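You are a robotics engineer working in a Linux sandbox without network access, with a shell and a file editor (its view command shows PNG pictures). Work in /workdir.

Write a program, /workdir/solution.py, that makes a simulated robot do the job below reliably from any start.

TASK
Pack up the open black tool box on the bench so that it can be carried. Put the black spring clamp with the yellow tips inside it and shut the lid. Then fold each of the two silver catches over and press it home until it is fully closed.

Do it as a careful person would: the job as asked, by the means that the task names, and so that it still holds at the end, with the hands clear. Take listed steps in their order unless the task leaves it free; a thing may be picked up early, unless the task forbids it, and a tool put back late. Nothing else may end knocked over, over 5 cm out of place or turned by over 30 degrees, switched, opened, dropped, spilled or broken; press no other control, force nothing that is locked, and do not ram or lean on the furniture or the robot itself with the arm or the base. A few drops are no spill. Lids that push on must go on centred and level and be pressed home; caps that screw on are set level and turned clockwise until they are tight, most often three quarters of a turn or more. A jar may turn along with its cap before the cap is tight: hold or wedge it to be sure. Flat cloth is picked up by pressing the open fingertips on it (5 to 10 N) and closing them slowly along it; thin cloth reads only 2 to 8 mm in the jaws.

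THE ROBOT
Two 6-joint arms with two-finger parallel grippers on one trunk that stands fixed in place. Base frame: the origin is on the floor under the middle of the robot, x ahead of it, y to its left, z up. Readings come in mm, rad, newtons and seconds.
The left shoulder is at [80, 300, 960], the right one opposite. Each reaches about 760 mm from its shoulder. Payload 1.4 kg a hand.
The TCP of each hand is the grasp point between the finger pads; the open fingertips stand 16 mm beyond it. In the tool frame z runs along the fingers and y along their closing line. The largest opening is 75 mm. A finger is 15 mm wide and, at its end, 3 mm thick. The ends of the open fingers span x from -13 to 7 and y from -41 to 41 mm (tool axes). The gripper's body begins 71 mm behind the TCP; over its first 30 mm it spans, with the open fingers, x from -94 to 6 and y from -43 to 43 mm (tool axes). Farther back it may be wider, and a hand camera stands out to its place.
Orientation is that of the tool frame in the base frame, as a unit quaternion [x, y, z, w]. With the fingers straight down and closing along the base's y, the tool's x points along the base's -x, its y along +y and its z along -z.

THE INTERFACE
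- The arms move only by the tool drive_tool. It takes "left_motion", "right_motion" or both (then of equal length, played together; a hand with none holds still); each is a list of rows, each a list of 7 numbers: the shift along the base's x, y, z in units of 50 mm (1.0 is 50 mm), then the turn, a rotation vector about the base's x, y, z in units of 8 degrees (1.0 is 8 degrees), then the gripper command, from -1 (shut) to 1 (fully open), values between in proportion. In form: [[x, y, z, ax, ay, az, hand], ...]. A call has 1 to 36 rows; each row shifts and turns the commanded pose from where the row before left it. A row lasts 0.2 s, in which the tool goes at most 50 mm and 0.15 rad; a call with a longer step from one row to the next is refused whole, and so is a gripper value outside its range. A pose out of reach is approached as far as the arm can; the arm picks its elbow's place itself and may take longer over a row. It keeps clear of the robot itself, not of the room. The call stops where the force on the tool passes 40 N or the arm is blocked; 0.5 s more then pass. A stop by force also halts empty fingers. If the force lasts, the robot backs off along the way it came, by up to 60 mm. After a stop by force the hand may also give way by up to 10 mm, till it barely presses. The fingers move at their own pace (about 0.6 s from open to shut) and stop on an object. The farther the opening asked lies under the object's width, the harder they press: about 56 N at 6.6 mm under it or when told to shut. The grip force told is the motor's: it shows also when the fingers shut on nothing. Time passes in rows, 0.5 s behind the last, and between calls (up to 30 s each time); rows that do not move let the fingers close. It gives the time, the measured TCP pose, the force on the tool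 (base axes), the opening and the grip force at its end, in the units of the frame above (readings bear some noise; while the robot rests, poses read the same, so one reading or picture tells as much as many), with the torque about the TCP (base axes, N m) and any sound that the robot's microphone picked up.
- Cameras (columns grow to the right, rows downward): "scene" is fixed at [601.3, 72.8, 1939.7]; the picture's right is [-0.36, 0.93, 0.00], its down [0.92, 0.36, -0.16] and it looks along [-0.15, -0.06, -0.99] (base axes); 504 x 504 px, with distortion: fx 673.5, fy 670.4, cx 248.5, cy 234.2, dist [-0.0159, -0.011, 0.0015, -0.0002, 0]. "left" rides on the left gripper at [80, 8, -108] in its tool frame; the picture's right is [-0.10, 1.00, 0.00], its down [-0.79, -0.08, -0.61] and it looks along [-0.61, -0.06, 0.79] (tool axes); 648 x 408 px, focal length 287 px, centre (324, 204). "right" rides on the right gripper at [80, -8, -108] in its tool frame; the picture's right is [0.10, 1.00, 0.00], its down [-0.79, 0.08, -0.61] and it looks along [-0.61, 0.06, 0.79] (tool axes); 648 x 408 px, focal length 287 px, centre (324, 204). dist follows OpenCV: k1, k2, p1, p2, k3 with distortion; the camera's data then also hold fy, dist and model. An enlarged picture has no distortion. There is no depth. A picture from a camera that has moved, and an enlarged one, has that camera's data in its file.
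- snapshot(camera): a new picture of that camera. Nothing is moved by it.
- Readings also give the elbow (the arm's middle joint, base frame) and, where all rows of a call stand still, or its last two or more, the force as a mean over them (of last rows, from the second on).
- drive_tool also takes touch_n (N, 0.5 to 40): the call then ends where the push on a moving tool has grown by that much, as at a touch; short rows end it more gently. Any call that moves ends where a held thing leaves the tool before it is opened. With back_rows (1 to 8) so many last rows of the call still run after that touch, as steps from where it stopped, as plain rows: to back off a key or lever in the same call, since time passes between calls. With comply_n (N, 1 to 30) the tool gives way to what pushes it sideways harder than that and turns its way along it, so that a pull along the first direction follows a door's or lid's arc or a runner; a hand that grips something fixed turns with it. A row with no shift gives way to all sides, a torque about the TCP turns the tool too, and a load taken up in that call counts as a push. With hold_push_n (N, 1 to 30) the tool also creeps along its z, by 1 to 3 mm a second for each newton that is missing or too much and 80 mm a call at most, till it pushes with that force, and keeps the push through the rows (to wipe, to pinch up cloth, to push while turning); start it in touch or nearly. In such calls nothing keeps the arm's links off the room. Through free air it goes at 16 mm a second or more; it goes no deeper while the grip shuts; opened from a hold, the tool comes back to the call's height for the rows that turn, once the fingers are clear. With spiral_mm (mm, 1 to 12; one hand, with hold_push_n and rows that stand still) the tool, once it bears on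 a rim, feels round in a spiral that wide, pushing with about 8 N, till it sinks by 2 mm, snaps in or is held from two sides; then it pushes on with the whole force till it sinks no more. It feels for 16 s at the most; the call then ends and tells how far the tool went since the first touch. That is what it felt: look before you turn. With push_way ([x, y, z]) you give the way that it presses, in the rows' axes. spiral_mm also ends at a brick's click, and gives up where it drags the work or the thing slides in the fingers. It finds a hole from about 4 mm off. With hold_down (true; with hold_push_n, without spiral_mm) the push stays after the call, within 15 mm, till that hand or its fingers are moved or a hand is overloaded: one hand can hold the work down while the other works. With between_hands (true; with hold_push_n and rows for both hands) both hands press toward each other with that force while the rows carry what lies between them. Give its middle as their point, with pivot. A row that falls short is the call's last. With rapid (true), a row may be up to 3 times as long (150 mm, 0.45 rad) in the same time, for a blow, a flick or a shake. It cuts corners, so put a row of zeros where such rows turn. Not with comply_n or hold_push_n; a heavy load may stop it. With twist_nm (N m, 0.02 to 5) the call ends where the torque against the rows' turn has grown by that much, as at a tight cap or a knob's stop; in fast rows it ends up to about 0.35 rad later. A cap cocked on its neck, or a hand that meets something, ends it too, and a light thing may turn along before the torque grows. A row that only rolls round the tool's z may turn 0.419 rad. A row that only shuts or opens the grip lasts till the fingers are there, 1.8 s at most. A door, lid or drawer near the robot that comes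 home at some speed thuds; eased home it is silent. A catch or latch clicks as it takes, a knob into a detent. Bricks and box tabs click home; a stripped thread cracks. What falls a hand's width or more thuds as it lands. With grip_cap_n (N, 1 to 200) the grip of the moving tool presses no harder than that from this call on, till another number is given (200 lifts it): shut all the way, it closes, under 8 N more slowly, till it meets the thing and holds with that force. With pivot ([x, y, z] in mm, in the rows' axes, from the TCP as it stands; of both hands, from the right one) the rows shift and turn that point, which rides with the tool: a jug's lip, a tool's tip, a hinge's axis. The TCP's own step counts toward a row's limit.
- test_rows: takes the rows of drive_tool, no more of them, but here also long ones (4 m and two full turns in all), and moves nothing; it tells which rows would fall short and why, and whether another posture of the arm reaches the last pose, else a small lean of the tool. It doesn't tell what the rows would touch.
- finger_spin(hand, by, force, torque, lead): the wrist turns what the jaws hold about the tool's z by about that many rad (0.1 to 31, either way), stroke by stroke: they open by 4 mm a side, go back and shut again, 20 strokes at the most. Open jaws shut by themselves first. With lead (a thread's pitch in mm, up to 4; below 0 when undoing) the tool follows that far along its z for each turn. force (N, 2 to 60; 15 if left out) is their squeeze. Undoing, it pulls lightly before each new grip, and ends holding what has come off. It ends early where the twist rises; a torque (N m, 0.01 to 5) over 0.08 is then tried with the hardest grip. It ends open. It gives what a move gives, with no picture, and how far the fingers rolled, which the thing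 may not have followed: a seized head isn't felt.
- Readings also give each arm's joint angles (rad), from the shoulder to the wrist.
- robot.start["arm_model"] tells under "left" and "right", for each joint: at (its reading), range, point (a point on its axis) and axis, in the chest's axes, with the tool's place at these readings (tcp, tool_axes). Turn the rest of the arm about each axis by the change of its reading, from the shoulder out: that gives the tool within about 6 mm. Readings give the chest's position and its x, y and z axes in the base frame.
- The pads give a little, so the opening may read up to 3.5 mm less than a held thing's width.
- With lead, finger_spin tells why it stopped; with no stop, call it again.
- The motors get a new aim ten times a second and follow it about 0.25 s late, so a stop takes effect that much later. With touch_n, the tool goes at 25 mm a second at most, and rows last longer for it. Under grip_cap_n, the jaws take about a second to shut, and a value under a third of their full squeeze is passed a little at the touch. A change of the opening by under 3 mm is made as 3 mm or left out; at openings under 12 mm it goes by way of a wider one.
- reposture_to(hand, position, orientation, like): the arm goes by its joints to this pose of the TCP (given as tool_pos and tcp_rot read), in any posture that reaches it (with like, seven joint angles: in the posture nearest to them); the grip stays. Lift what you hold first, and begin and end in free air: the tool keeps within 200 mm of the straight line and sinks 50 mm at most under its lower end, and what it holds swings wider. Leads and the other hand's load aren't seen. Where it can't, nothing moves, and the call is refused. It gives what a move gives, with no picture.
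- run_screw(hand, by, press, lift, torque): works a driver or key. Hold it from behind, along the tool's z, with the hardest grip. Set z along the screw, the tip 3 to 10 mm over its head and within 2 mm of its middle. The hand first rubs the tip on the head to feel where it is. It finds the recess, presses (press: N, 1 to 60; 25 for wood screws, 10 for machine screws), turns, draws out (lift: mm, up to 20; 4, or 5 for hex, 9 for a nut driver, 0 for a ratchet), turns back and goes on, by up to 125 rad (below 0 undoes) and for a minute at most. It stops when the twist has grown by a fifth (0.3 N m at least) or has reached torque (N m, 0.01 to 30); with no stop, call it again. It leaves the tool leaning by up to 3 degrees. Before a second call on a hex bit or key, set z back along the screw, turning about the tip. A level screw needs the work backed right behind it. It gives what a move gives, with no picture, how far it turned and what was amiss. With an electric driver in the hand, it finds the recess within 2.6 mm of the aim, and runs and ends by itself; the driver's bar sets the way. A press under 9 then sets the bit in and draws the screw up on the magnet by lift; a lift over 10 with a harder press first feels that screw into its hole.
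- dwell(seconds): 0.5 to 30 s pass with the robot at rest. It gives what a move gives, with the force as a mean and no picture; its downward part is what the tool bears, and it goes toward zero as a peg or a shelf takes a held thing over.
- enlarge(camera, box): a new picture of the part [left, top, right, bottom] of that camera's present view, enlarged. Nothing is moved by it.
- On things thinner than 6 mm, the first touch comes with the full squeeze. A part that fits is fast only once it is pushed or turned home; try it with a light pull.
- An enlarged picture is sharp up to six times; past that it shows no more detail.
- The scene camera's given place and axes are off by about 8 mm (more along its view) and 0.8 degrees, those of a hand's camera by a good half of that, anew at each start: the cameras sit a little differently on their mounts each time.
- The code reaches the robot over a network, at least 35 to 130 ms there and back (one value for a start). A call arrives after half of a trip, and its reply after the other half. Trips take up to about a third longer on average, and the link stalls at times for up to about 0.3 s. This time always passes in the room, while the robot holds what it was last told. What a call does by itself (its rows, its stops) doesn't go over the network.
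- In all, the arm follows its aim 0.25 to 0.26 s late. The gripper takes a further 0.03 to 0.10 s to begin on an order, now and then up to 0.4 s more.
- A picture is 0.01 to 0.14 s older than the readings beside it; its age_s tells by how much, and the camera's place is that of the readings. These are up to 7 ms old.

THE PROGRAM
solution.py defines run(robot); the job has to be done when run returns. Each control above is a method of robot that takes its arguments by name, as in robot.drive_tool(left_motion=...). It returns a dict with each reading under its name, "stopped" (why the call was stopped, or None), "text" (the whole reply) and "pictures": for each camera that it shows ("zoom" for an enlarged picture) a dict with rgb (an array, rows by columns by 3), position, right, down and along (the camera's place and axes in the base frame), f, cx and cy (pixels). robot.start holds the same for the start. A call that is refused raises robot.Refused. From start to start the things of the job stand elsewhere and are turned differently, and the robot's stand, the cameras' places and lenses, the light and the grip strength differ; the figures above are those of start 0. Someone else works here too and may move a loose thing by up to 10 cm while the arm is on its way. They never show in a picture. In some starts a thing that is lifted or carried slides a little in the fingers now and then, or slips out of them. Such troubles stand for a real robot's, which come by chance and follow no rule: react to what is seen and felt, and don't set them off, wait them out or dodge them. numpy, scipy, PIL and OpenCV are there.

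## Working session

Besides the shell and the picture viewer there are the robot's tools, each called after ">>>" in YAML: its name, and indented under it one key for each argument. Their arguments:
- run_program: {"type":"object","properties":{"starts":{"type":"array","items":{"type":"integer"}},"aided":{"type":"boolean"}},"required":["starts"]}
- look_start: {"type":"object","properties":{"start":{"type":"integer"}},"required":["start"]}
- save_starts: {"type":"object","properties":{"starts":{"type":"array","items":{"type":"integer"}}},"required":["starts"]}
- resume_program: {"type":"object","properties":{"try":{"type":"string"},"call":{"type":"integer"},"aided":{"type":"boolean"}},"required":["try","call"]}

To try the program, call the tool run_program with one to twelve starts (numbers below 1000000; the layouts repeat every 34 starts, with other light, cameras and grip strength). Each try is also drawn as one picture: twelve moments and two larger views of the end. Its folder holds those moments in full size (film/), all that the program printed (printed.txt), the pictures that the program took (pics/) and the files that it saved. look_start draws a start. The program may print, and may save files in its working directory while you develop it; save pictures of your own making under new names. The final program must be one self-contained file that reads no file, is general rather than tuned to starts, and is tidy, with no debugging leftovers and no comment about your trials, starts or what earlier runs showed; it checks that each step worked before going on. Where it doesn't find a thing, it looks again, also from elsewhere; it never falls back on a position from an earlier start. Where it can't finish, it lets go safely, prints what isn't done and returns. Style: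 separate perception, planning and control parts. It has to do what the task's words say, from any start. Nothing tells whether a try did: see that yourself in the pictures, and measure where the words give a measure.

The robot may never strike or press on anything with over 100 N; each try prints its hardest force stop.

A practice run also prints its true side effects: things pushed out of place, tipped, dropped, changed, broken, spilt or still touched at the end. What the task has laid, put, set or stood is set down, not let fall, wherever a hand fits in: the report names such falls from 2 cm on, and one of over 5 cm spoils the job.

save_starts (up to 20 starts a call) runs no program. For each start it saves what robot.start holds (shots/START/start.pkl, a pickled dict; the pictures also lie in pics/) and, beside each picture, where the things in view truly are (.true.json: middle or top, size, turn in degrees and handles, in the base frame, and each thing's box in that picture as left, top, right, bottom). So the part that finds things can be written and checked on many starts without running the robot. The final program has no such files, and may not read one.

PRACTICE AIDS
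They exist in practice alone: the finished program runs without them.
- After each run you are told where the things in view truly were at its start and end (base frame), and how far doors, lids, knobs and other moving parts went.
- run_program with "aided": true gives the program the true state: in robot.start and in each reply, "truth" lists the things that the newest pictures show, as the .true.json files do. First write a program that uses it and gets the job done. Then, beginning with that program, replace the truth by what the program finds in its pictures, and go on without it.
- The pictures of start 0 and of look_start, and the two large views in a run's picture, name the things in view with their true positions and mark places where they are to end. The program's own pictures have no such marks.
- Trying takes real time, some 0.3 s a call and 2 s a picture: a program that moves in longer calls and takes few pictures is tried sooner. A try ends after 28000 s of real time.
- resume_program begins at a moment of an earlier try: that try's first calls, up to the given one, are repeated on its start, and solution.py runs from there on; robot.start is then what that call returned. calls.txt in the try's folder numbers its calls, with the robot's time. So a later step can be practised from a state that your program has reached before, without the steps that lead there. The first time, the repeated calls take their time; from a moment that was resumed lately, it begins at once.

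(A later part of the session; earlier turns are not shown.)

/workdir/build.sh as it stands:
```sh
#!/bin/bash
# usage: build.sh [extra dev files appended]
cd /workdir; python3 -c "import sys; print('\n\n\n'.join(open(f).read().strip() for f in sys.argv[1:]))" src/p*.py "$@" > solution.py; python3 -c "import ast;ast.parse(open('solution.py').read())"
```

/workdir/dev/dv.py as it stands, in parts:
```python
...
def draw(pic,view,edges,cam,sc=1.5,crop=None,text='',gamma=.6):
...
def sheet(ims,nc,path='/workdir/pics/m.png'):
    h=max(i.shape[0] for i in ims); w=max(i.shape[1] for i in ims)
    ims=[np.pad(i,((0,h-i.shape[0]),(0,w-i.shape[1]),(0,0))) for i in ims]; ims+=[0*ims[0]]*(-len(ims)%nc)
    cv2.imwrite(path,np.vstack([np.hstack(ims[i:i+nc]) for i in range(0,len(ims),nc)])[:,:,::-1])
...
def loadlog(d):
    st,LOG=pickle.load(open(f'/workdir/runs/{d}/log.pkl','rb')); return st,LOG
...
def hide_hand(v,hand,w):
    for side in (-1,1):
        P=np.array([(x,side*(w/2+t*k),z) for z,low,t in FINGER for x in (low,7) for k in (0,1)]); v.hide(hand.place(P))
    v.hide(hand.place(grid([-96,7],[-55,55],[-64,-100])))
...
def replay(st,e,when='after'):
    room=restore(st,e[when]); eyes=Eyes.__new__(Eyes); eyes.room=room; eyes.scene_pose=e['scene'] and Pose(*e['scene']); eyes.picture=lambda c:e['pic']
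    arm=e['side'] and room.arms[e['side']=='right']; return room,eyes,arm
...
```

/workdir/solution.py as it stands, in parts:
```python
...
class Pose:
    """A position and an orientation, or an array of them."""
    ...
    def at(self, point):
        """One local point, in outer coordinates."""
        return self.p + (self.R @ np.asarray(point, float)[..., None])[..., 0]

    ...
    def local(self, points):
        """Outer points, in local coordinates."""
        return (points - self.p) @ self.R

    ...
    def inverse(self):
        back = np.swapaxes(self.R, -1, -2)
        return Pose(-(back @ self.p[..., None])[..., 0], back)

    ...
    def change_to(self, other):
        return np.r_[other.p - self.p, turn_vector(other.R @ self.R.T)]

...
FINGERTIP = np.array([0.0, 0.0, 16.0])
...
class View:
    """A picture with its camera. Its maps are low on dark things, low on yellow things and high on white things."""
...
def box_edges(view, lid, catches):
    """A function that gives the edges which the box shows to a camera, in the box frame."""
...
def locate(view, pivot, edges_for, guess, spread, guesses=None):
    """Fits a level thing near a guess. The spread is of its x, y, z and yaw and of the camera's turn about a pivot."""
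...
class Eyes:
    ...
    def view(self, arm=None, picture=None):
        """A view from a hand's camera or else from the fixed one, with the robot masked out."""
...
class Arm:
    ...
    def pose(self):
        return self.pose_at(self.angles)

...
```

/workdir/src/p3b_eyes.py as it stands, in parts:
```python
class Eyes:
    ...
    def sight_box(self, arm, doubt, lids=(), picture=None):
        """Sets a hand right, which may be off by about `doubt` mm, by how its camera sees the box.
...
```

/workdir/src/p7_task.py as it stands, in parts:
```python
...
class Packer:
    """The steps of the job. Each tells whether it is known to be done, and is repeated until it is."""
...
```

View /tmp/v.png

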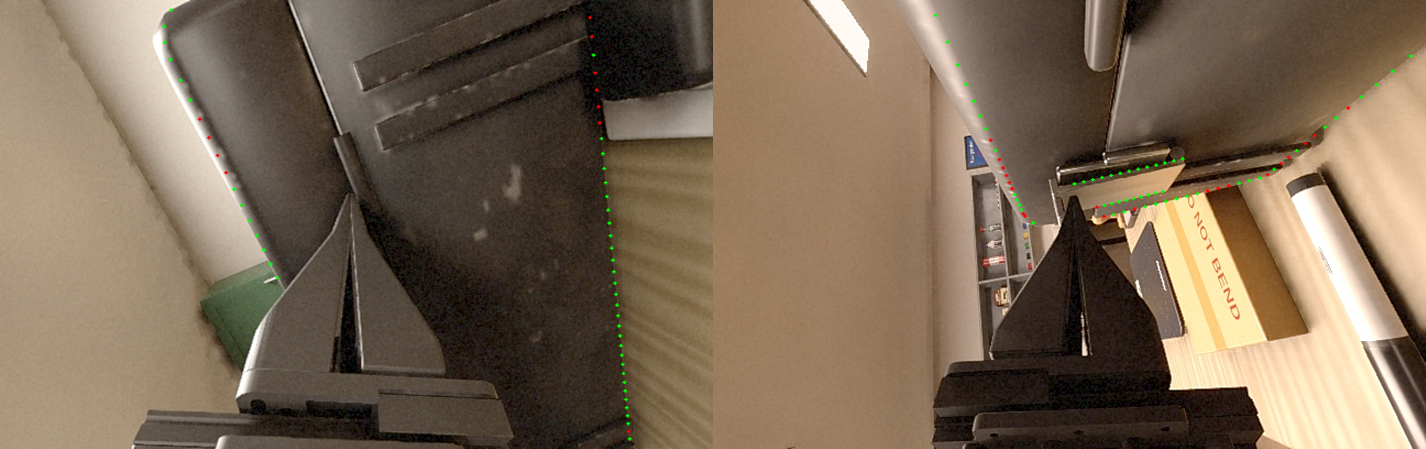

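```bash
cd /workdir; grep -h "sight_box" runs/037_start13[1289]/dbg.txt | sed 's/TRUE.*//' | cut -c1-170; cat dev/ed.py
```

```text
  [6/p3] sight_box left -> True lid 105.0 [(0.88, 199, 75)] hand+=[-4.9  3.9 -2.1  2.3 -3.5 -2.9] 
  [10/p5] sight_box left -> True lid 105.0 [(0.8, 143, 80)] hand+=[ 3.6 -2.3  2.   1.2  0.1 -0.4] 
  [12/p6] sight_box left -> False lid 105.0 [(0.76, 74, 43)] hand+=[0. 0. 0. 0. 0. 0.] 
  [14/p7] sight_box left -> False lid 105.0 [(0.81, 34, 29)] hand+=[0. 0. 0. 0. 0. 0.] 
  [32/p12] sight_box left -> True lid 105.0 [(0.87, 244, 89)] hand+=[-3.8  1.2  2.5 -0.9 -0.6 -0.3] 
  [36/p15] sight_box left -> True lid 105.0 [(0.85, 221, 78)] hand+=[ 1.3  2.1  1.1 -0.1 -0.2  0.1] 
  [41/p17] sight_box right -> True lid 105.0 [(0.81, 146, 68)] hand+=[-4.  -2.8 -6.  -0.9 -0.7  0.4] 
  [53/p19] sight_box left -> True lid 0.0 [(0.8, 277, 86), (0.68, 285, 59), (0.64, 351, 57)] hand+=[-3.1 -2.6  3.2  1.2 -0.1  0.4] 
  [56/p21] sight_box left -> True lid 0.0 [(0.83, 278, 92)] hand+=[ 2.  -0.2  1.2 -0.   0.2 -0.6] 
  [59/p22] sight_box left -> True lid 0.0 [(0.76, 156, 73)] hand+=[-1.6 -0.7 -8.4 -0.4  0.9 -0.8] 
  [84/p25] sight_box left -> True lid 0.0 [(0.73, 243, 61)] hand+=[-0.4  3.5  8.9  0.4 -0.7  0.1] 
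  [87/p26] sight_box left -> True lid 0.0 [(0.68, 116, 52)] hand+=[-2.3 -5.5 -9.6 -0.2  0.2 -0.5] 
  [122/p30] sight_box left -> True lid 0.0 [(0.79, 216, 69)] hand+=[ 1.7  8.5 10.9  0.3 -0.4  0.7] 
  [125/p31] sight_box left -> True lid 0.0 [(0.65, 114, 44)] hand+=[ 1.7 -0.6 -8.8 -0.3  0.1 -0.5] 
  [6/p3] sight_box left -> True lid 105.0 [(0.91, 230, 95)] hand+=[ -6.9 -12.8  -6.5  -3.    1.7   0.4] 
  [10/p5] sight_box left -> True lid 105.0 [(0.85, 195, 94)] hand+=[-0.6  3.8  2.2  0.6  0.3 -0.1] 
  [12/p6] sight_box left -> True lid 105.0 [(0.83, 133, 70)] hand+=[ 0.9 -0.2 -0.2  0.2  0.2 -0.2] 
  [14/p7] sight_box left -> True lid 105.0 [(0.77, 100, 40)] hand+=[-2.9 -5.1 -0.8  0.3 -0.3  1.6] 
  [31/p12] sight_box left -> True lid 105.0 [(0.9, 229, 92)] hand+=[ 1.5  1.5 -5.7 -0.5 -0.  -0.9] 
  [35/p15] sight_box left -> True lid 105.0 [(0.91, 211, 86), (0.79, 230, 72)] hand+=[ 0.3  2.3  0.  -0.  -0.1 -0. ] 
  [40/p17] sight_box right -> True lid 105.0 [(0.78, 218, 61)] hand+=[ -2.1 -14.9  -6.8  -0.6  -0.2  -0.5] 
  [53/p19] sight_box left -> True lid 0.0 [(0.85, 253, 94), (0.68, 312, 65), (0.73, 249, 64)] hand+=[-0.5 -1.2  2.1  0.9 -0.1 -0.1] 
  [56/p21] sight_box left -> True lid 0.0 [(0.88, 249, 97)] hand+=[-0.4 -1.4  1.1  0.2 -0.1  0.1] 
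  [59/p22] sight_box left -> True lid 0.0 [(0.84, 162, 90)] hand+=[ 8.9 10.5  6.2 -1.1  0.1  0.1] 
  [88/p26] sight_box left -> True lid 0.0 [(0.8, 233, 75)] hand+=[-6.1 -5.6 -3.2  0.8  0.1 -0.1] 
  [91/p27] sight_box left -> True lid 0.0 [(0.66, 104, 46)] hand+=[ 4.9  6.6  1.5  0.1 -0.3  0.9] 
  [6/p3] sight_box left -> True lid 105.0 [(0.92, 194, 79)] hand+=[  1.6   7.7 -11.2  -1.4   3.    1.2] 
  [10/p5] sight_box left -> True lid 105.0 [(0.89, 114, 81)] hand+=[-0.5  1.9  4.3  0.1 -0.1 -0. ] 
  [12/p6] sight_box left -> False lid 105.0 [(0.78, 65, 46)] hand+=[0. 0. 0. 0. 0. 0.] 
  [14/p7] sight_box left -> False lid 105.0 [(0.79, 62, 48)] hand+=[0. 0. 0. 0. 0. 0.] 
  [32/p12] sight_box left -> True lid 105.0 [(0.92, 214, 92)] hand+=[ 0.3 -2.8 -4.6 -0.3  0.2  0.1] 
  [36/p15] sight_box left -> True lid 105.0 [(0.92, 213, 89)] hand+=[-0.2  0.6  0.2  0.  -0.1  0. ] 
  [41/p17] sight_box right -> True lid 105.0 [(0.87, 223, 79)] hand+=[ 4.7  4.3 -6.6  1.5  1.3 -1.3] 
  [54/p19] sight_box left -> True lid 0.0 [(0.88, 250, 98), (0.74, 247, 67), (0.7, 309, 67)] hand+=[-1.6  0.1  2.7  0.8 -0.1  0.1] 
  [57/p21] sight_box left -> True lid 0.0 [(0.89, 251, 99)] hand+=[ 0.  -0.6  1.4  0.2  0.  -0.1] 
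  [60/p22] sight_box left -> True lid 0.0 [(0.82, 157, 85)] hand+=[ 7.1  3.1  2.8 -0.6  0.1  0. ] 
  [90/p26] sight_box left -> True lid 0.0 [(0.87, 242, 86)] hand+=[-12.9  -3.3  -2.3   0.4   0.1   0.2] 
  [93/p27] sight_box left -> False lid 0.0 [(0.62, 98, 36)] hand+=[0. 0. 0. 0. 0. 0.] 
  [6/p3] sight_box left -> True lid 105.0 [(0.93, 246, 99)] hand+=[-7.5  4.1 -0.1 -0.4 -2.2 -0.2] 
  [10/p5] sight_box left -> False lid 105.0 [(0.82, 82, 50)] hand+=[0. 0. 0. 0. 0. 0.] 
  [12/p6] sight_box left -> False lid 105.0 [(0.86, 56, 40)] hand+=[0. 0. 0. 0. 0. 0.] 
  [14/p7] sight_box left -> False lid 105.0 [(0.91, 44, 38)] hand+=[0. 0. 0. 0. 0. 0.] 
  [31/p12] sight_box left -> True lid 105.0 [(0.92, 233, 94)] hand+=[-0.3  0.3 -3.1 -0.1 -1.6 -0. ] 
  [35/p15] sight_box left -> True lid 105.0 [(0.93, 238, 97)] hand+=[ 0.2  1.6  0.4  0.  -0.2  0.4] 
  [40/p17] sight_box right -> True lid 105.0 [(0.83, 228, 74)] hand+=[-3.   0.9 -4.5  0.1  0.1  1.3] 
  [53/p19] sight_box left -> True lid 0.0 [(0.88, 239, 96), (0.76, 245, 69), (0.71, 290, 68)] hand+=[-2.6 -8.6  1.6  0.9 -0.1  0.1] 
  [56/p21] sight_box left -> True lid 0.0 [(0.89, 238, 97)] hand+=[ 0.4 -0.4  0.9  0.1 -0.4  0.2] 
  [59/p22] sight_box left -> True lid 0.0 [(0.74, 167, 68)] hand+=[ 0.8  8.2 -2.3 -1.3  0.6 -0.7] 
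  [88/p25] sight_box left -> True lid 0.0 [(0.8, 218, 72)] hand+=[ 0.4 -1.1  2.1  1.1 -0.1 -0.2] 
  [91/p26] sight_box left -> True lid 0.0 [(0.68, 116, 45)] hand+=[ 1.4  9.2  1.4 -0.9  0.7 -0.8] 
def sub(p,*pairs):
    p='/workdir/'+('src/' if '/' not in p else '')+p; s=open(p).read()
    for a,b in pairs:
        if isinstance(a,tuple):
            i=s.index(a[0]); j=s.index(a[1],i) if a[1] else len(s); s=s[:i]+b+s[j:]
        else:
            assert a in s,(p,a); s=s.replace(a,b)
    open(p,'w').write(s)
```

```bash
cd /workdir && cat > dev/peek2.py <<'E'
def _look(self, doubt):
    arm = self.right; saved = arm.shift.copy(), arm.wrist_error.copy()
    self.eyes.sight_box(arm, doubt); arm.shift, arm.wrist_error = saved
_so = Packer.stand_off
def _stand(self, arm, *a):
    if arm is self.right: _look(self, 10.01)
    _so(self, arm, *a)
    if arm is self.right: _look(self, 10.02)
Packer.stand_off = _stand
E
./build.sh dev/log.py dev/peek2.py
```

```text
(no output)
```

>>> run_program:
  starts: [210,201,140,131,130,142,143,144]
  aided: true

```text
start 210: the program ran to its end; ended at 274 s after 121 calls; force stops 0; side effects: none; picture: runs/041_start210/film.png
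truly, at the start (base frame, mm): spring clamp middle [545.0, 176.0, 872.0], turned 148.0 degrees; tool box middle [570.0, -35.0, 921.0], turned 180.0 degrees; tool box lid middle [570.0, -209.0, 1079.0], turned to 105.0 degrees (shut 0.0, open 105.0); tool box left catch middle [682.0, 105.0, 939.0], turned to 100.0 degrees (shut 0.0, open 100.0); tool box right catch middle [458.0, 105.0, 939.0], turned to 100.0 degrees (shut 0.0, open 100.0); a tuning peg middle [483.0, -365.0, 939.0], turned to -0.0 degrees (shut -180.0, open 180.0); low e tuning peg middle [483.0, -415.0, 939.0], turned to -180.0 degrees (shut -180.0, open 180.0); microfibre cloth middle [415.0, -507.0, 863.0], its own corners [[487.0, -587.0, 863.0], [494.0, -440.0, 866.0], [347.0, -430.0, 866.0], [340.0, -577.0, 864.0]], 100% lying open; g tuning peg middle [597.0, -315.0, 939.0], turned to 0.0 degrees (shut -180.0, open 180.0); b tuning peg middle [597.0, -365.0, 939.0], turned to -90.0 degrees (shut -180.0, open 180.0); top e tuning peg middle [597.0, -415.0, 939.0], turned to 0.0 degrees (shut -180.0, open 180.0); cork neck rest middle [540.0, -580.0, 893.0], turned 90.0 degrees; marker pen middle [730.0, 150.0, 869.0], turned 90.0 degrees
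truly, at the end (base frame, mm): tool box middle [581.0, -30.0, 922.0], turned 179.0 degrees; tool box lid middle [582.0, -27.0, 1026.0], turned to -0.0 degrees (shut 0.0, open 105.0); tool box left catch middle [696.0, 80.0, 986.0], turned to 0.0 degrees (shut 0.0, open 100.0); tool box right catch middle [472.0, 84.0, 986.0], turned to 0.0 degrees (shut 0.0, open 100.0); d tuning peg middle [483.0, -315.0, 939.0], turned to 90.0 degrees (shut -180.0, open 180.0); a tuning peg middle [483.0, -365.0, 939.0], turned to -0.0 degrees (shut -180.0, open 180.0); low e tuning peg middle [483.0, -415.0, 939.0], turned to -180.0 degrees (shut -180.0, open 180.0); marker pen middle [730.0, 150.0, 869.0], turned 90.0 degrees; g tuning peg middle [597.0, -315.0, 939.0], turned to 0.0 degrees (shut -180.0, open 180.0); b tuning peg middle [597.0, -365.0, 939.0], turned to -90.0 degrees (shut -180.0, open 180.0); top e tuning peg middle [597.0, -415.0, 939.0], turned to 0.0 degrees (shut -180.0, open 180.0); microfibre cloth middle [415.0, -507.0, 863.0], its own corners [[487.0, -587.0, 863.0], [494.0, -440.0, 866.0], [347.0, -430.0, 866.0], [340.0, -577.0, 864.0]], 100% lying open
truly, parts that move: tool box lid turns from 0 (shut) to 105 (open) degrees: 105 at the start, -0 to 105 on the way, -0 at the end; tool box left catch turns from 0 (shut) to 100 (open) degrees: 100 at the start, -0 to 100 on the way, 0 at the end; tool box right catch turns from 0 (shut) to 100 (open) degrees: 100 at the start, 0 to 100 on the way, 0 at the end; a tuning peg turns from -180 (shut) to 180 (open) degrees: -0 at the start, -0 to -0 on the way, -0 at the end; low e tuning peg turns from -180 (shut) to 180 (open) degrees: -180 at the start, -180 to -180 on the way, -180 at the end; g tuning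 peg turns from -180 (shut) to 180 (open) degrees: 0 at the start, 0 to 0 on the way, 0 at the end; b tuning peg turns from -180 (shut) to 180 (open) degrees: -90 at the start, -90 to -90 on the way, -90 at the end; top e tuning peg turns from -180 (shut) to 180 (open) degrees: 0 at the start, 0 to 0 on the way, 0 at the end

start 201: the program ran to its end; ended at 249 s after 131 calls; force stops 0; side effects: none; picture: runs/041_start201/film.png
truly, at the start (base frame, mm): spring clamp middle [601.0, 218.0, 872.0], turned -69.0 degrees; tool box middle [620.0, 15.0, 921.0], turned 180.0 degrees; tool box lid middle [620.0, -159.0, 1079.0], turned to 105.0 degrees (shut 0.0, open 105.0); tool box left catch middle [732.0, 155.0, 939.0], turned to 100.0 degrees (shut 0.0, open 100.0); tool box right catch middle [508.0, 155.0, 939.0], turned to 100.0 degrees (shut 0.0, open 100.0); a tuning peg middle [533.0, -315.0, 939.0], turned to -0.0 degrees (shut -180.0, open 180.0); d tuning peg middle [533.0, -265.0, 939.0], turned to 90.0 degrees (shut -180.0, open 180.0); low e tuning peg middle [533.0, -365.0, 939.0], turned to -180.0 degrees (shut -180.0, open 180.0); microfibre cloth middle [465.0, -457.0, 863.0], its own corners [[537.0, -537.0, 863.0], [544.0, -390.0, 866.0], [397.0, -380.0, 866.0], [390.0, -527.0, 864.0]], 100% lying open; b tuning peg middle [647.0, -315.0, 939.0], turned to -90.0 degrees (shut -180.0, open 180.0); g tuning peg middle [647.0, -265.0, 939.0], turned to 0.0 degrees (shut -180.0, open 180.0); top e tuning peg middle [647.0, -365.0, 939.0], turned to 0.0 degrees (shut -180.0, open 180.0); cork neck rest middle [590.0, -530.0, 893.0], turned 90.0 degrees; marker pen middle [780.0, 200.0, 869.0], turned 90.0 degrees
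truly, at the end (base frame, mm): tool box middle [634.0, 16.0, 922.0], turned 180.0 degrees; tool box lid middle [634.0, 20.0, 1026.0], turned to -0.0 degrees (shut 0.0, open 105.0); tool box left catch middle [747.0, 128.0, 986.0], turned to 0.0 degrees (shut 0.0, open 100.0); tool box right catch middle [523.0, 129.0, 986.0], turned to 0.0 degrees (shut 0.0, open 100.0); d tuning peg middle [533.0, -265.0, 939.0], turned to 90.0 degrees (shut -180.0, open 180.0); a tuning peg middle [533.0, -315.0, 939.0], turned to -0.0 degrees (shut -180.0, open 180.0); marker pen middle [780.0, 200.0, 869.0], turned 90.0 degrees; low e tuning peg middle [533.0, -365.0, 939.0], turned to -180.0 degrees (shut -180.0, open 180.0); g tuning peg middle [647.0, -265.0, 939.0], turned to 0.0 degrees (shut -180.0, open 180.0)
truly, parts that move: tool box lid turns from 0 (shut) to 105 (open) degrees: 105 at the start, -0 to 105 on the way, -0 at the end; tool box left catch turns from 0 (shut) to 100 (open) degrees: 100 at the start, -0 to 100 on the way, 0 at the end; tool box right catch turns from 0 (shut) to 100 (open) degrees: 100 at the start, -0 to 100 on the way, 0 at the end; a tuning peg turns from -180 (shut) to 180 (open) degrees: -0 at the start, -0 to -0 on the way, -0 at the end; d tuning peg turns from -180 (shut) to 180 (open) degrees: 90 at the start, 90 to 90 on the way, 90 at the end; low e tuning peg turns from -180 (shut) to 180 (open) degrees: -180 at the start, -180 to -180 on the way, -180 at the end; b tuning peg turns from -180 (shut) to 180 (open) degrees: -90 at the start, -90 to -90 on the way, -90 at the end; g tuning peg turns from -180 (shut) to 180 (open) degrees: 0 at the start, 0 to 0 on the way, 0 at the end

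start 140: the program ran to its end; ended at 237 s after 116 calls; force stops 0; side effects: none; picture: runs/041_start140/film.png
truly, at the start (base frame, mm): spring clamp middle [571.0, 209.0, 872.0], turned -6.0 degrees; tool box middle [620.0, 15.0, 921.0], turned 180.0 degrees; tool box lid middle [620.0, -159.0, 1079.0], turned to 105.0 degrees (shut 0.0, open 105.0); tool box left catch middle [732.0, 155.0, 939.0], turned to 100.0 degrees (shut 0.0, open 100.0); tool box right catch middle [508.0, 155.0, 939.0], turned to 100.0 degrees (shut 0.0, open 100.0); d tuning peg middle [533.0, -265.0, 939.0], turned to 90.0 degrees (shut -180.0, open 180.0); low e tuning peg middle [533.0, -365.0, 939.0], turned to -180.0 degrees (shut -180.0, open 180.0); microfibre cloth middle [465.0, -457.0, 863.0], its own corners [[537.0, -537.0, 863.0], [544.0, -390.0, 866.0], [397.0, -380.0, 866.0], [390.0, -527.0, 864.0]], 100% lying open; b tuning peg middle [647.0, -315.0, 939.0], turned to -90.0 degrees (shut -180.0, open 180.0); g tuning peg middle [647.0, -265.0, 939.0], turned to 0.0 degrees (shut -180.0, open 180.0); top e tuning peg middle [647.0, -365.0, 939.0], turned to 0.0 degrees (shut -180.0, open 180.0); cork neck rest middle [590.0, -530.0, 893.0], turned 90.0 degrees; marker pen middle [780.0, 200.0, 869.0], turned 90.0 degrees
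truly, at the end (base frame, mm): tool box middle [630.0, 17.0, 921.0], turned 178.0 degrees; tool box lid middle [630.0, 21.0, 1026.0], turned to -0.0 degrees (shut 0.0, open 105.0); tool box left catch middle [746.0, 126.0, 986.0], turned to 0.0 degrees (shut 0.0, open 100.0); tool box right catch middle [522.0, 134.0, 986.0], turned to 0.0 degrees (shut 0.0, open 100.0); d tuning peg middle [533.0, -265.0, 939.0], turned to 90.0 degrees (shut -180.0, open 180.0); a tuning peg middle [533.0, -315.0, 939.0], turned to -0.0 degrees (shut -180.0, open 180.0); low e tuning peg middle [533.0, -365.0, 939.0], turned to -180.0 degrees (shut -180.0, open 180.0); marker pen middle [780.0, 200.0, 869.0], turned 90.0 degrees; g tuning peg middle [647.0, -265.0, 939.0], turned to 0.0 degrees (shut -180.0, open 180.0); b tuning peg middle [647.0, -315.0, 939.0], turned to -90.0 degrees (shut -180.0, open 180.0)
truly, parts that move: tool box lid turns from 0 (shut) to 105 (open) degrees: 105 at the start, -0 to 105 on the way, -0 at the end; tool box left catch turns from 0 (shut) to 100 (open) degrees: 100 at the start, -0 to 100 on the way, 0 at the end; tool box right catch turns from 0 (shut) to 100 (open) degrees: 100 at the start, 0 to 100 on the way, 0 at the end; d tuning peg turns from -180 (shut) to 180 (open) degrees: 90 at the start, 90 to 90 on the way, 90 at the end; low e tuning peg turns from -180 (shut) to 180 (open) degrees: -180 at the start, -180 to -180 on the way, -180 at the end; b tuning peg turns from -180 (shut) to 180 (open) degrees: -90 at the start, -90 to -90 on the way, -90 at the end; g tuning peg turns from -180 (shut) to 180 (open) degrees: 0 at the start, 0 to 0 on the way, 0 at the end; top e tuning peg turns from -180 (shut) to 180 (open) degrees: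 0 at the start, 0 to 0 on the way, 0 at the end

start 131: the program ran to its end; ended at 239 s after 119 calls; force stops 0; side effects: none; picture: runs/041_start131/film.png
truly, at the start (base frame, mm): spring clamp middle [559.0, 117.0, 872.0], turned -54.0 degrees; tool box middle [520.0, -85.0, 921.0], turned 180.0 degrees; tool box lid middle [520.0, -259.0, 1079.0], turned to 105.0 degrees (shut 0.0, open 105.0); tool box left catch middle [632.0, 55.0, 939.0], turned to 100.0 degrees (shut 0.0, open 100.0); tool box right catch middle [408.0, 55.0, 939.0], turned to 100.0 degrees (shut 0.0, open 100.0); d tuning peg middle [433.0, -365.0, 939.0], turned to 90.0 degrees (shut -180.0, open 180.0); microfibre cloth middle [365.0, -557.0, 863.0], its own corners [[437.0, -637.0, 863.0], [444.0, -490.0, 866.0], [297.0, -480.0, 866.0], [290.0, -627.0, 864.0]], 100% lying open; g tuning peg middle [547.0, -365.0, 939.0], turned to 0.0 degrees (shut -180.0, open 180.0); b tuning peg middle [547.0, -415.0, 939.0], turned to -90.0 degrees (shut -180.0, open 180.0); cork neck rest middle [490.0, -630.0, 893.0], turned 90.0 degrees; marker pen middle [680.0, 100.0, 869.0], turned 90.0 degrees
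truly, at the end (base frame, mm): tool box middle [526.0, -77.0, 921.0], turned 180.0 degrees; tool box lid middle [526.0, -74.0, 1026.0], turned to -0.0 degrees (shut 0.0, open 105.0); tool box left catch middle [638.0, 35.0, 986.0], turned to 0.0 degrees (shut 0.0, open 100.0); tool box right catch middle [414.0, 36.0, 986.0], turned to 0.0 degrees (shut 0.0, open 100.0); d tuning peg middle [433.0, -365.0, 939.0], turned to 90.0 degrees (shut -180.0, open 180.0); a tuning peg middle [433.0, -415.0, 939.0], turned to -0.0 degrees (shut -180.0, open 180.0); marker pen middle [680.0, 100.0, 869.0], turned 90.0 degrees; g tuning peg middle [547.0, -365.0, 939.0], turned to 0.0 degrees (shut -180.0, open 180.0)
truly, parts that move: tool box lid turns from 0 (shut) to 105 (open) degrees: 105 at the start, -0 to 105 on the way, -0 at the end; tool box left catch turns from 0 (shut) to 100 (open) degrees: 100 at the start, -0 to 100 on the way, 0 at the end; tool box right catch turns from 0 (shut) to 100 (open) degrees: 100 at the start, -0 to 100 on the way, 0 at the end; d tuning peg turns from -180 (shut) to 180 (open) degrees: 90 at the start, 90 to 90 on the way, 90 at the end; g tuning peg turns from -180 (shut) to 180 (open) degrees: 0 at the start, 0 to 0 on the way, 0 at the end; b tuning peg turns from -180 (shut) to 180 (open) degrees: -90 at the start, -90 to -90 on the way, -90 at the end; a tuning peg turns from -180 (shut) to 180 (open) degrees: -0 at the start, -0 to -0 on the way, -0 at the end; low e tuning peg turns from -180 (shut) to 180 (open) degrees: -180 at the start, -180 to -180 on the way, -180 at the end

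start 130: the program ran to its end; ended at 255 s after 118 calls; force stops 0; side effects: none; picture: runs/041_start130/film.png
truly, at the start (base frame, mm): spring clamp middle [656.0, 115.0, 872.0], turned -3.0 degrees; tool box middle [620.0, -85.0, 921.0], turned 180.0 degrees; tool box lid middle [620.0, -259.0, 1079.0], turned to 105.0 degrees (shut 0.0, open 105.0); tool box left catch middle [732.0, 55.0, 939.0], turned to 100.0 degrees (shut 0.0, open 100.0); tool box right catch middle [508.0, 55.0, 939.0], turned to 100.0 degrees (shut 0.0, open 100.0); a tuning peg middle [533.0, -415.0, 939.0], turned to -0.0 degrees (shut -180.0, open 180.0); microfibre cloth middle [465.0, -557.0, 863.0], its own corners [[537.0, -637.0, 863.0], [544.0, -490.0, 866.0], [397.0, -480.0, 866.0], [390.0, -627.0, 864.0]], 100% lying open; low e tuning peg middle [533.0, -465.0, 939.0], turned to -180.0 degrees (shut -180.0, open 180.0); b tuning peg middle [647.0, -415.0, 939.0], turned to -90.0 degrees (shut -180.0, open 180.0); top e tuning peg middle [647.0, -465.0, 939.0], turned to 0.0 degrees (shut -180.0, open 180.0); cork neck rest middle [590.0, -630.0, 893.0], turned 90.0 degrees; label printer plug middle [750.0, -230.0, 872.0], turned 90.0 degrees; marker pen middle [780.0, 100.0, 869.0], turned 90.0 degrees
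truly, at the end (base frame, mm): tool box middle [631.0, -84.0, 921.0], turned 179.0 degrees; tool box lid middle [631.0, -80.0, 1026.0], turned to -0.0 degrees (shut 0.0, open 105.0); tool box left catch middle [745.0, 27.0, 986.0], turned to 0.0 degrees (shut 0.0, open 100.0); tool box right catch middle [521.0, 31.0, 986.0], turned to 0.0 degrees (shut 0.0, open 100.0); d tuning peg middle [533.0, -365.0, 939.0], turned to 90.0 degrees (shut -180.0, open 180.0); marker pen middle [780.0, 100.0, 869.0], turned 90.0 degrees; a tuning peg middle [533.0, -415.0, 939.0], turned to -0.0 degrees (shut -180.0, open 180.0); low e tuning peg middle [533.0, -465.0, 939.0], turned to -180.0 degrees (shut -180.0, open 180.0); g tuning peg middle [647.0, -365.0, 939.0], turned to 0.0 degrees (shut -180.0, open 180.0)
truly, parts that move: tool box lid turns from 0 (shut) to 105 (open) degrees: 105 at the start, -0 to 105 on the way, -0 at the end; tool box left catch turns from 0 (shut) to 100 (open) degrees: 100 at the start, -0 to 100 on the way, 0 at the end; tool box right catch turns from 0 (shut) to 100 (open) degrees: 100 at the start, 0 to 100 on the way, 0 at the end; a tuning peg turns from -180 (shut) to 180 (open) degrees: -0 at the start, -0 to -0 on the way, -0 at the end; low e tuning peg turns from -180 (shut) to 180 (open) degrees: -180 at the start, -180 to -180 on the way, -180 at the end; b tuning peg turns from -180 (shut) to 180 (open) degrees: -90 at the start, -90 to -90 on the way, -90 at the end; top e tuning peg turns from -180 (shut) to 180 (open) degrees: 0 at the start, 0 to 0 on the way, 0 at the end; guitar low e string slides from 0 (shut) to 3 (open) mm: -0 at the start, -0 to -0 on the way, -0 at the end

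start 142: the program ran to its end; ended at 266 s after 133 calls; force stops 0; side effects: none; picture: runs/041_start142/film.png
truly, at the start (base frame, mm): spring clamp middle [545.0, 176.0, 872.0], turned 148.0 degrees; tool box middle [570.0, -35.0, 921.0], turned 180.0 degrees; tool box lid middle [570.0, -209.0, 1079.0], turned to 105.0 degrees (shut 0.0, open 105.0); tool box left catch middle [682.0, 105.0, 939.0], turned to 100.0 degrees (shut 0.0, open 100.0); tool box right catch middle [458.0, 105.0, 939.0], turned to 100.0 degrees (shut 0.0, open 100.0); a tuning peg middle [483.0, -365.0, 939.0], turned to -0.0 degrees (shut -180.0, open 180.0); low e tuning peg middle [483.0, -415.0, 939.0], turned to -180.0 degrees (shut -180.0, open 180.0); microfibre cloth middle [415.0, -507.0, 863.0], its own corners [[487.0, -587.0, 863.0], [494.0, -440.0, 866.0], [347.0, -430.0, 866.0], [340.0, -577.0, 864.0]], 100% lying open; b tuning peg middle [597.0, -365.0, 939.0], turned to -90.0 degrees (shut -180.0, open 180.0); top e tuning peg middle [597.0, -415.0, 939.0], turned to 0.0 degrees (shut -180.0, open 180.0); marker pen middle [730.0, 150.0, 869.0], turned 90.0 degrees; cork neck rest middle [540.0, -580.0, 893.0], turned 90.0 degrees
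truly, at the end (base frame, mm): tool box middle [578.0, -31.0, 922.0], turned 179.0 degrees; tool box lid middle [579.0, -28.0, 1026.0], turned to -0.0 degrees (shut 0.0, open 105.0); tool box left catch middle [693.0, 79.0, 986.0], turned to 0.0 degrees (shut 0.0, open 100.0); tool box right catch middle [469.0, 83.0, 986.0], turned to 0.0 degrees (shut 0.0, open 100.0); d tuning peg middle [483.0, -315.0, 939.0], turned to 90.0 degrees (shut -180.0, open 180.0); a tuning peg middle [483.0, -365.0, 939.0], turned to -0.0 degrees (shut -180.0, open 180.0); low e tuning peg middle [483.0, -415.0, 939.0], turned to -180.0 degrees (shut -180.0, open 180.0); marker pen middle [730.0, 150.0, 869.0], turned 90.0 degrees; g tuning peg middle [597.0, -315.0, 939.0], turned to 0.0 degrees (shut -180.0, open 180.0); b tuning peg middle [597.0, -365.0, 939.0], turned to -90.0 degrees (shut -180.0, open 180.0); top e tuning peg middle [597.0, -415.0, 939.0], turned to 0.0 degrees (shut -180.0, open 180.0); microfibre cloth middle [415.0, -507.0, 863.0], its own corners [[487.0, -587.0, 863.0], [494.0, -440.0, 866.0], [347.0, -430.0, 866.0], [340.0, -577.0, 864.0]], 100% lying open
truly, parts that move: tool box lid turns from 0 (shut) to 105 (open) degrees: 105 at the start, -0 to 105 on the way, -0 at the end; tool box left catch turns from 0 (shut) to 100 (open) degrees: 100 at the start, -0 to 100 on the way, 0 at the end; tool box right catch turns from 0 (shut) to 100 (open) degrees: 100 at the start, -0 to 100 on the way, 0 at the end; a tuning peg turns from -180 (shut) to 180 (open) degrees: -0 at the start, -0 to -0 on the way, -0 at the end; low e tuning peg turns from -180 (shut) to 180 (open) degrees: -180 at the start, -180 to -180 on the way, -180 at the end; b tuning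 peg turns from -180 (shut) to 180 (open) degrees: -90 at the start, -90 to -90 on the way, -90 at the end; top e tuning peg turns from -180 (shut) to 180 (open) degrees: 0 at the start, 0 to 0 on the way, 0 at the end; label printer lid turns from 0 (shut) to 95 (open) degrees: -0 at the start, -0 to -0 on the way, -0 at the end

start 143: the program ran to its end; ended at 230 s after 108 calls; force stops 0; side effects: none; picture: runs/041_start143/film.png
truly, at the start (base frame, mm): spring clamp middle [642.0, 216.0, 872.0], turned 77.0 degrees; tool box middle [620.0, 15.0, 921.0], turned 180.0 degrees; tool box lid middle [620.0, -159.0, 1079.0], turned to 105.0 degrees (shut 0.0, open 105.0); tool box left catch middle [732.0, 155.0, 939.0], turned to 100.0 degrees (shut 0.0, open 100.0); tool box right catch middle [508.0, 155.0, 939.0], turned to 100.0 degrees (shut 0.0, open 100.0); microfibre cloth middle [465.0, -457.0, 863.0], its own corners [[537.0, -537.0, 863.0], [544.0, -390.0, 866.0], [397.0, -380.0, 866.0], [390.0, -527.0, 864.0]], 100% lying open; top e tuning peg middle [647.0, -365.0, 939.0], turned to 0.0 degrees (shut -180.0, open 180.0); cork neck rest middle [590.0, -530.0, 893.0], turned 90.0 degrees; label printer plug middle [750.0, -130.0, 872.0], turned 90.0 degrees; marker pen middle [780.0, 200.0, 869.0], turned 90.0 degrees
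truly, at the end (base frame, mm): tool box middle [632.0, 17.0, 921.0], turned 180.0 degrees; tool box lid middle [632.0, 20.0, 1026.0], turned to -0.0 degrees (shut 0.0, open 105.0); tool box left catch middle [744.0, 129.0, 986.0], turned to 0.0 degrees (shut 0.0, open 100.0); tool box right catch middle [520.0, 130.0, 986.0], turned to 0.0 degrees (shut 0.0, open 100.0); d tuning peg middle [533.0, -265.0, 939.0], turned to 90.0 degrees (shut -180.0, open 180.0); a tuning peg middle [533.0, -315.0, 939.0], turned to -0.0 degrees (shut -180.0, open 180.0); marker pen middle [780.0, 200.0, 869.0], turned 90.0 degrees; low e tuning peg middle [533.0, -365.0, 939.0], turned to -180.0 degrees (shut -180.0, open 180.0); g tuning peg middle [647.0, -265.0, 939.0], turned to 0.0 degrees (shut -180.0, open 180.0); b tuning peg middle [647.0, -315.0, 939.0], turned to -90.0 degrees (shut -180.0, open 180.0)
truly, parts that move: tool box lid turns from 0 (shut) to 105 (open) degrees: 105 at the start, -0 to 105 on the way, -0 at the end; tool box left catch turns from 0 (shut) to 100 (open) degrees: 100 at the start, -0 to 100 on the way, 0 at the end; tool box right catch turns from 0 (shut) to 100 (open) degrees: 100 at the start, 0 to 100 on the way, 0 at the end; top e tuning peg turns from -180 (shut) to 180 (open) degrees: 0 at the start, 0 to 0 on the way, 0 at the end; guitar low e string slides from 0 (shut) to 3 (open) mm: -0 at the start, -0 to -0 on the way, -0 at the end; guitar a string slides from 0 (shut) to 3 (open) mm: -0 at the start, -0 to -0 on the way, -0 at the end; guitar d string slides from 0 (shut) to 3 (open) mm: -0 at the start, -0 to -0 on the way, -0 at the end; guitar g string slides from 0 (shut) to 3 (open) mm: -0 at the start, -0 to -0 on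 the way, -0 at the end

start 144: the program ran to its end; ended at 248 s after 129 calls; force stops 0; side effects: none; picture: runs/041_start144/film.png
truly, at the start (base frame, mm): spring clamp middle [555.0, 140.0, 872.0], turned -24.0 degrees; tool box middle [520.0, -35.0, 921.0], turned 180.0 degrees; tool box lid middle [520.0, -209.0, 1079.0], turned to 105.0 degrees (shut 0.0, open 105.0); tool box left catch middle [632.0, 105.0, 939.0], turned to 100.0 degrees (shut 0.0, open 100.0); tool box right catch middle [408.0, 105.0, 939.0], turned to 100.0 degrees (shut 0.0, open 100.0); low e tuning peg middle [433.0, -415.0, 939.0], turned to -180.0 degrees (shut -180.0, open 180.0); microfibre cloth middle [365.0, -507.0, 863.0], its own corners [[437.0, -587.0, 863.0], [444.0, -440.0, 866.0], [297.0, -430.0, 866.0], [290.0, -577.0, 864.0]], 100% lying open; b tuning peg middle [547.0, -365.0, 939.0], turned to -90.0 degrees (shut -180.0, open 180.0); top e tuning peg middle [547.0, -415.0, 939.0], turned to 0.0 degrees (shut -180.0, open 180.0); marker pen middle [680.0, 150.0, 869.0], turned 90.0 degrees; cork neck rest middle [490.0, -580.0, 893.0], turned 90.0 degrees; label printer plug middle [650.0, -180.0, 872.0], turned 90.0 degrees
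truly, at the end (base frame, mm): tool box middle [531.0, -29.0, 921.0], turned 179.0 degrees; tool box lid middle [531.0, -25.0, 1026.0], turned to -0.0 degrees (shut 0.0, open 105.0); tool box left catch middle [645.0, 82.0, 986.0], turned to 0.0 degrees (shut 0.0, open 100.0); tool box right catch middle [421.0, 86.0, 986.0], turned to 0.0 degrees (shut 0.0, open 100.0); d tuning peg middle [433.0, -315.0, 939.0], turned to 90.0 degrees (shut -180.0, open 180.0); a tuning peg middle [433.0, -365.0, 939.0], turned to -0.0 degrees (shut -180.0, open 180.0); low e tuning peg middle [433.0, -415.0, 939.0], turned to -180.0 degrees (shut -180.0, open 180.0); marker pen middle [680.0, 150.0, 869.0], turned 90.0 degrees; g tuning peg middle [547.0, -315.0, 939.0], turned to 0.0 degrees (shut -180.0, open 180.0)
truly, parts that move: tool box lid turns from 0 (shut) to 105 (open) degrees: 105 at the start, -0 to 105 on the way, -0 at the end; tool box left catch turns from 0 (shut) to 100 (open) degrees: 100 at the start, -0 to 100 on the way, 0 at the end; tool box right catch turns from 0 (shut) to 100 (open) degrees: 100 at the start, -0 to 100 on the way, 0 at the end; low e tuning peg turns from -180 (shut) to 180 (open) degrees: -180 at the start, -180 to -180 on the way, -180 at the end; b tuning peg turns from -180 (shut) to 180 (open) degrees: -90 at the start, -90 to -90 on the way, -90 at the end; top e tuning peg turns from -180 (shut) to 180 (open) degrees: 0 at the start, 0 to 0 on the way, 0 at the end; a tuning peg turns from -180 (shut) to 180 (open) degrees: -0 at the start, -0 to -0 on the way, -0 at the end; g tuning peg turns from -180 (shut) to 180 (open) degrees: 0 at the start, 0 to 0 on the way, 0 at the end
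```

```bash
cd /workdir && ./build.sh; cd dev && export OMP_NUM_THREADS=1 && cat > /tmp/rb.py <<'E'
from dv import *
import sys,os
ims=[]
for d in sorted(glob.glob('/workdir/runs/041_*')):
    d=os.path.basename(d); st,LOG=loadlog(d)
    for e in LOG:
        if e['name']=='sight_box' and e['side']=='right' and e['args'][0] in (10.01,10.02):
            room,eyes,arm=replay(st,e,'before'); v=eyes.view(arm); hand=arm.pose
            seen=locate(v,hand.p,box_edges(v,0.,room.catches),room.box,10*np.array([1,1,.7,.001,.003,.003,.003]))
            true=room.box@seen.pose.inverse()@Pose(hand.p,seen.twist@hand.R)
            print(d[4:],e['n'],e['args'][0],'tip',room.box.local(hand.at(FINGERTIP)).round(),'corr',true.at(FINGERTIP)-hand.at(FINGERTIP),np.degrees(hand.change_to(true)[3:]),f'{seen.support:.2f} {seen.count} {seen.merit:.0f}')
            if e['args'][0]==10.01:
                v2=View(e['pic'],true@arm.mount); hide_hand(v2,true,0); cam=room.box.inverse()@v2.pose
                ims.append(draw(e['pic'],v2,box_edges(v2,0.,room.catches)(cam),cam,.65,text=f"{d[4:]} {e['n']}"))
sheet(ims,4,'/tmp/v.png')
E
PYTHONPATH=.:$PYTHONPATH python3 /tmp/rb.py
```

```text
start130 25 10.01 tip [-112. -149.  146.] corr [ 1.5 -3.6 -0.8] [-0.3  0.7 -0.4] 0.88 70 53
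start130 26 10.02 tip [-111. -118.  146.] corr [ 1.  -2.2 -0.1] [-0.1  0.7 -0.3] 0.74 64 36
start130 31 10.01 tip [ 110. -146.  145.] corr [-12.8  -3.2   1.7] [ 0.4  1.  -0.6] 0.73 65 55
start130 32 10.02 tip [ 112. -119.  145.] corr [-11.2  -3.7   2.3] [-0.2  0.4 -1.3] 0.76 54 53
start131 24 10.01 tip [-112. -147.  146.] corr [-5.1  5.8  5.6] [0.7 0.5 0.5] 0.83 61 46
start131 25 10.02 tip [-111. -118.  146.] corr [-0.1  4.3  5.1] [ 0.5  0.7 -0.4] 0.83 52 42
start131 31 10.01 tip [ 110. -148.  148.] corr [4.7 7.3 7.9] [ 0.8  0.7 -0.2] 0.89 40 51
start131 32 10.02 tip [ 112. -119.  144.] corr [ 8.7 10.7  8.2] [ 0.5  1.1 -0.5] 0.86 39 49
start140 25 10.01 tip [-113. -149.  148.] corr [-0.3  9.8  0.4] [ 0.7  0.9 -0.3] 0.87 55 49
start140 26 10.02 tip [-112. -119.  145.] corr [-0.3 10.8 -0.5] [ 0.7  0.8 -0.3] 0.91 46 51
start140 31 10.01 tip [ 113. -149.  143.] corr [-0.4 10.8  1.3] [1.6 1.3 0. ] 0.71 58 45
start140 32 10.02 tip [ 112. -120.  148.] corr [ 0.4 13.   1.3] [ 0.8  0.4 -0.8] 0.79 46 49
start142 30 10.01 tip [-110. -149.  146.] corr [-2.3 12.3  0.9] [ 0.9  0.6 -0. ] 0.88 63 52
start142 31 10.02 tip [-112. -119.  147.] corr [-0.  12.   0.8] [ 0.9  0.8 -0.4] 0.83 55 45
start142 37 10.01 tip [ 111. -150.  150.] corr [ 7.2 15.6  5.4] [0.8 0.6 0. ] 0.86 43 50
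start142 38 10.02 tip [ 112. -120.  146.] corr [12.  15.5  4.8] [ 0.8  0.7 -0.1] 0.80 42 45
start143 24 10.01 tip [-113. -148.  146.] corr [ 7.1 -2.7  8.4] [ 0.9 -0.5 -1.1] 0.86 64 50
start143 25 10.02 tip [-112. -118.  145.] corr [ 0.  -0.4  8.4] [ 0.3 -0.3 -0.5] 0.83 50 42
start143 30 10.01 tip [ 111. -147.  147.] corr [ 0.7 -4.6  1.1] [ 0.2  0.5 -0.4] 0.81 68 69
start143 31 10.02 tip [ 113. -119.  148.] corr [ 1.9 -3.9  0. ] [0.5 0.4 0.2] 0.71 62 49
start144 25 10.01 tip [-111. -148.  145.] corr [-1.4  4.4  4.3] [ 0.6 -0.1 -0.2] 0.89 59 52
start144 26 10.02 tip [-112. -117.  148.] corr [3.8 3.1 4.4] [ 0.5 -0.2 -0.1] 0.77 56 38
start144 32 10.01 tip [ 112. -149.  149.] corr [-1.3  1.2  7.2] [ 0.4  0.  -0.2] 0.89 40 52
start144 33 10.02 tip [ 114. -120.  150.] corr [2.9 6.9 7.9] [ 0.1  0.3 -0.5] 0.88 39 51
start201 29 10.01 tip [-110. -148.  148.] corr [ 0.6 -1.1 -2.1] [-0.2 -0.2 -0.5] 0.89 62 54
start201 30 10.02 tip [-112. -118.  146.] corr [ 0.1 -3.6  0.6] [-0.2 -0.3 -0.8] 0.88 52 50
start201 36 10.01 tip [ 112. -147.  145.] corr [-12.4   1.1   9.6] [-0.8 -1.4 -1.5] 0.61 60 31
start201 37 10.02 tip [ 113. -118.  148.] corr [-5.8 -7.1 10. ] [ 0.2  0.2 -0.2] 0.78 43 43
start210 26 10.01 tip [-111. -148.  148.] corr [-2.8 -1.1  8.6] [2.7 1.1 0.8] 0.82 83 48
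start210 27 10.02 tip [-111. -119.  147.] corr [ 1.1 -0.4 13.1] [2.7 0.9 1.1] 0.67 81 31
start210 32 10.01 tip [ 112. -148.  148.] corr [-5.2  9.5  3.2] [ 0.7  0.8 -0.6] 0.73 59 45
start210 33 10.02 tip [ 111. -119.  146.] corr [-4.7 13.   3.2] [ 0.8  0.4 -0.2] 0.69 47 34
```

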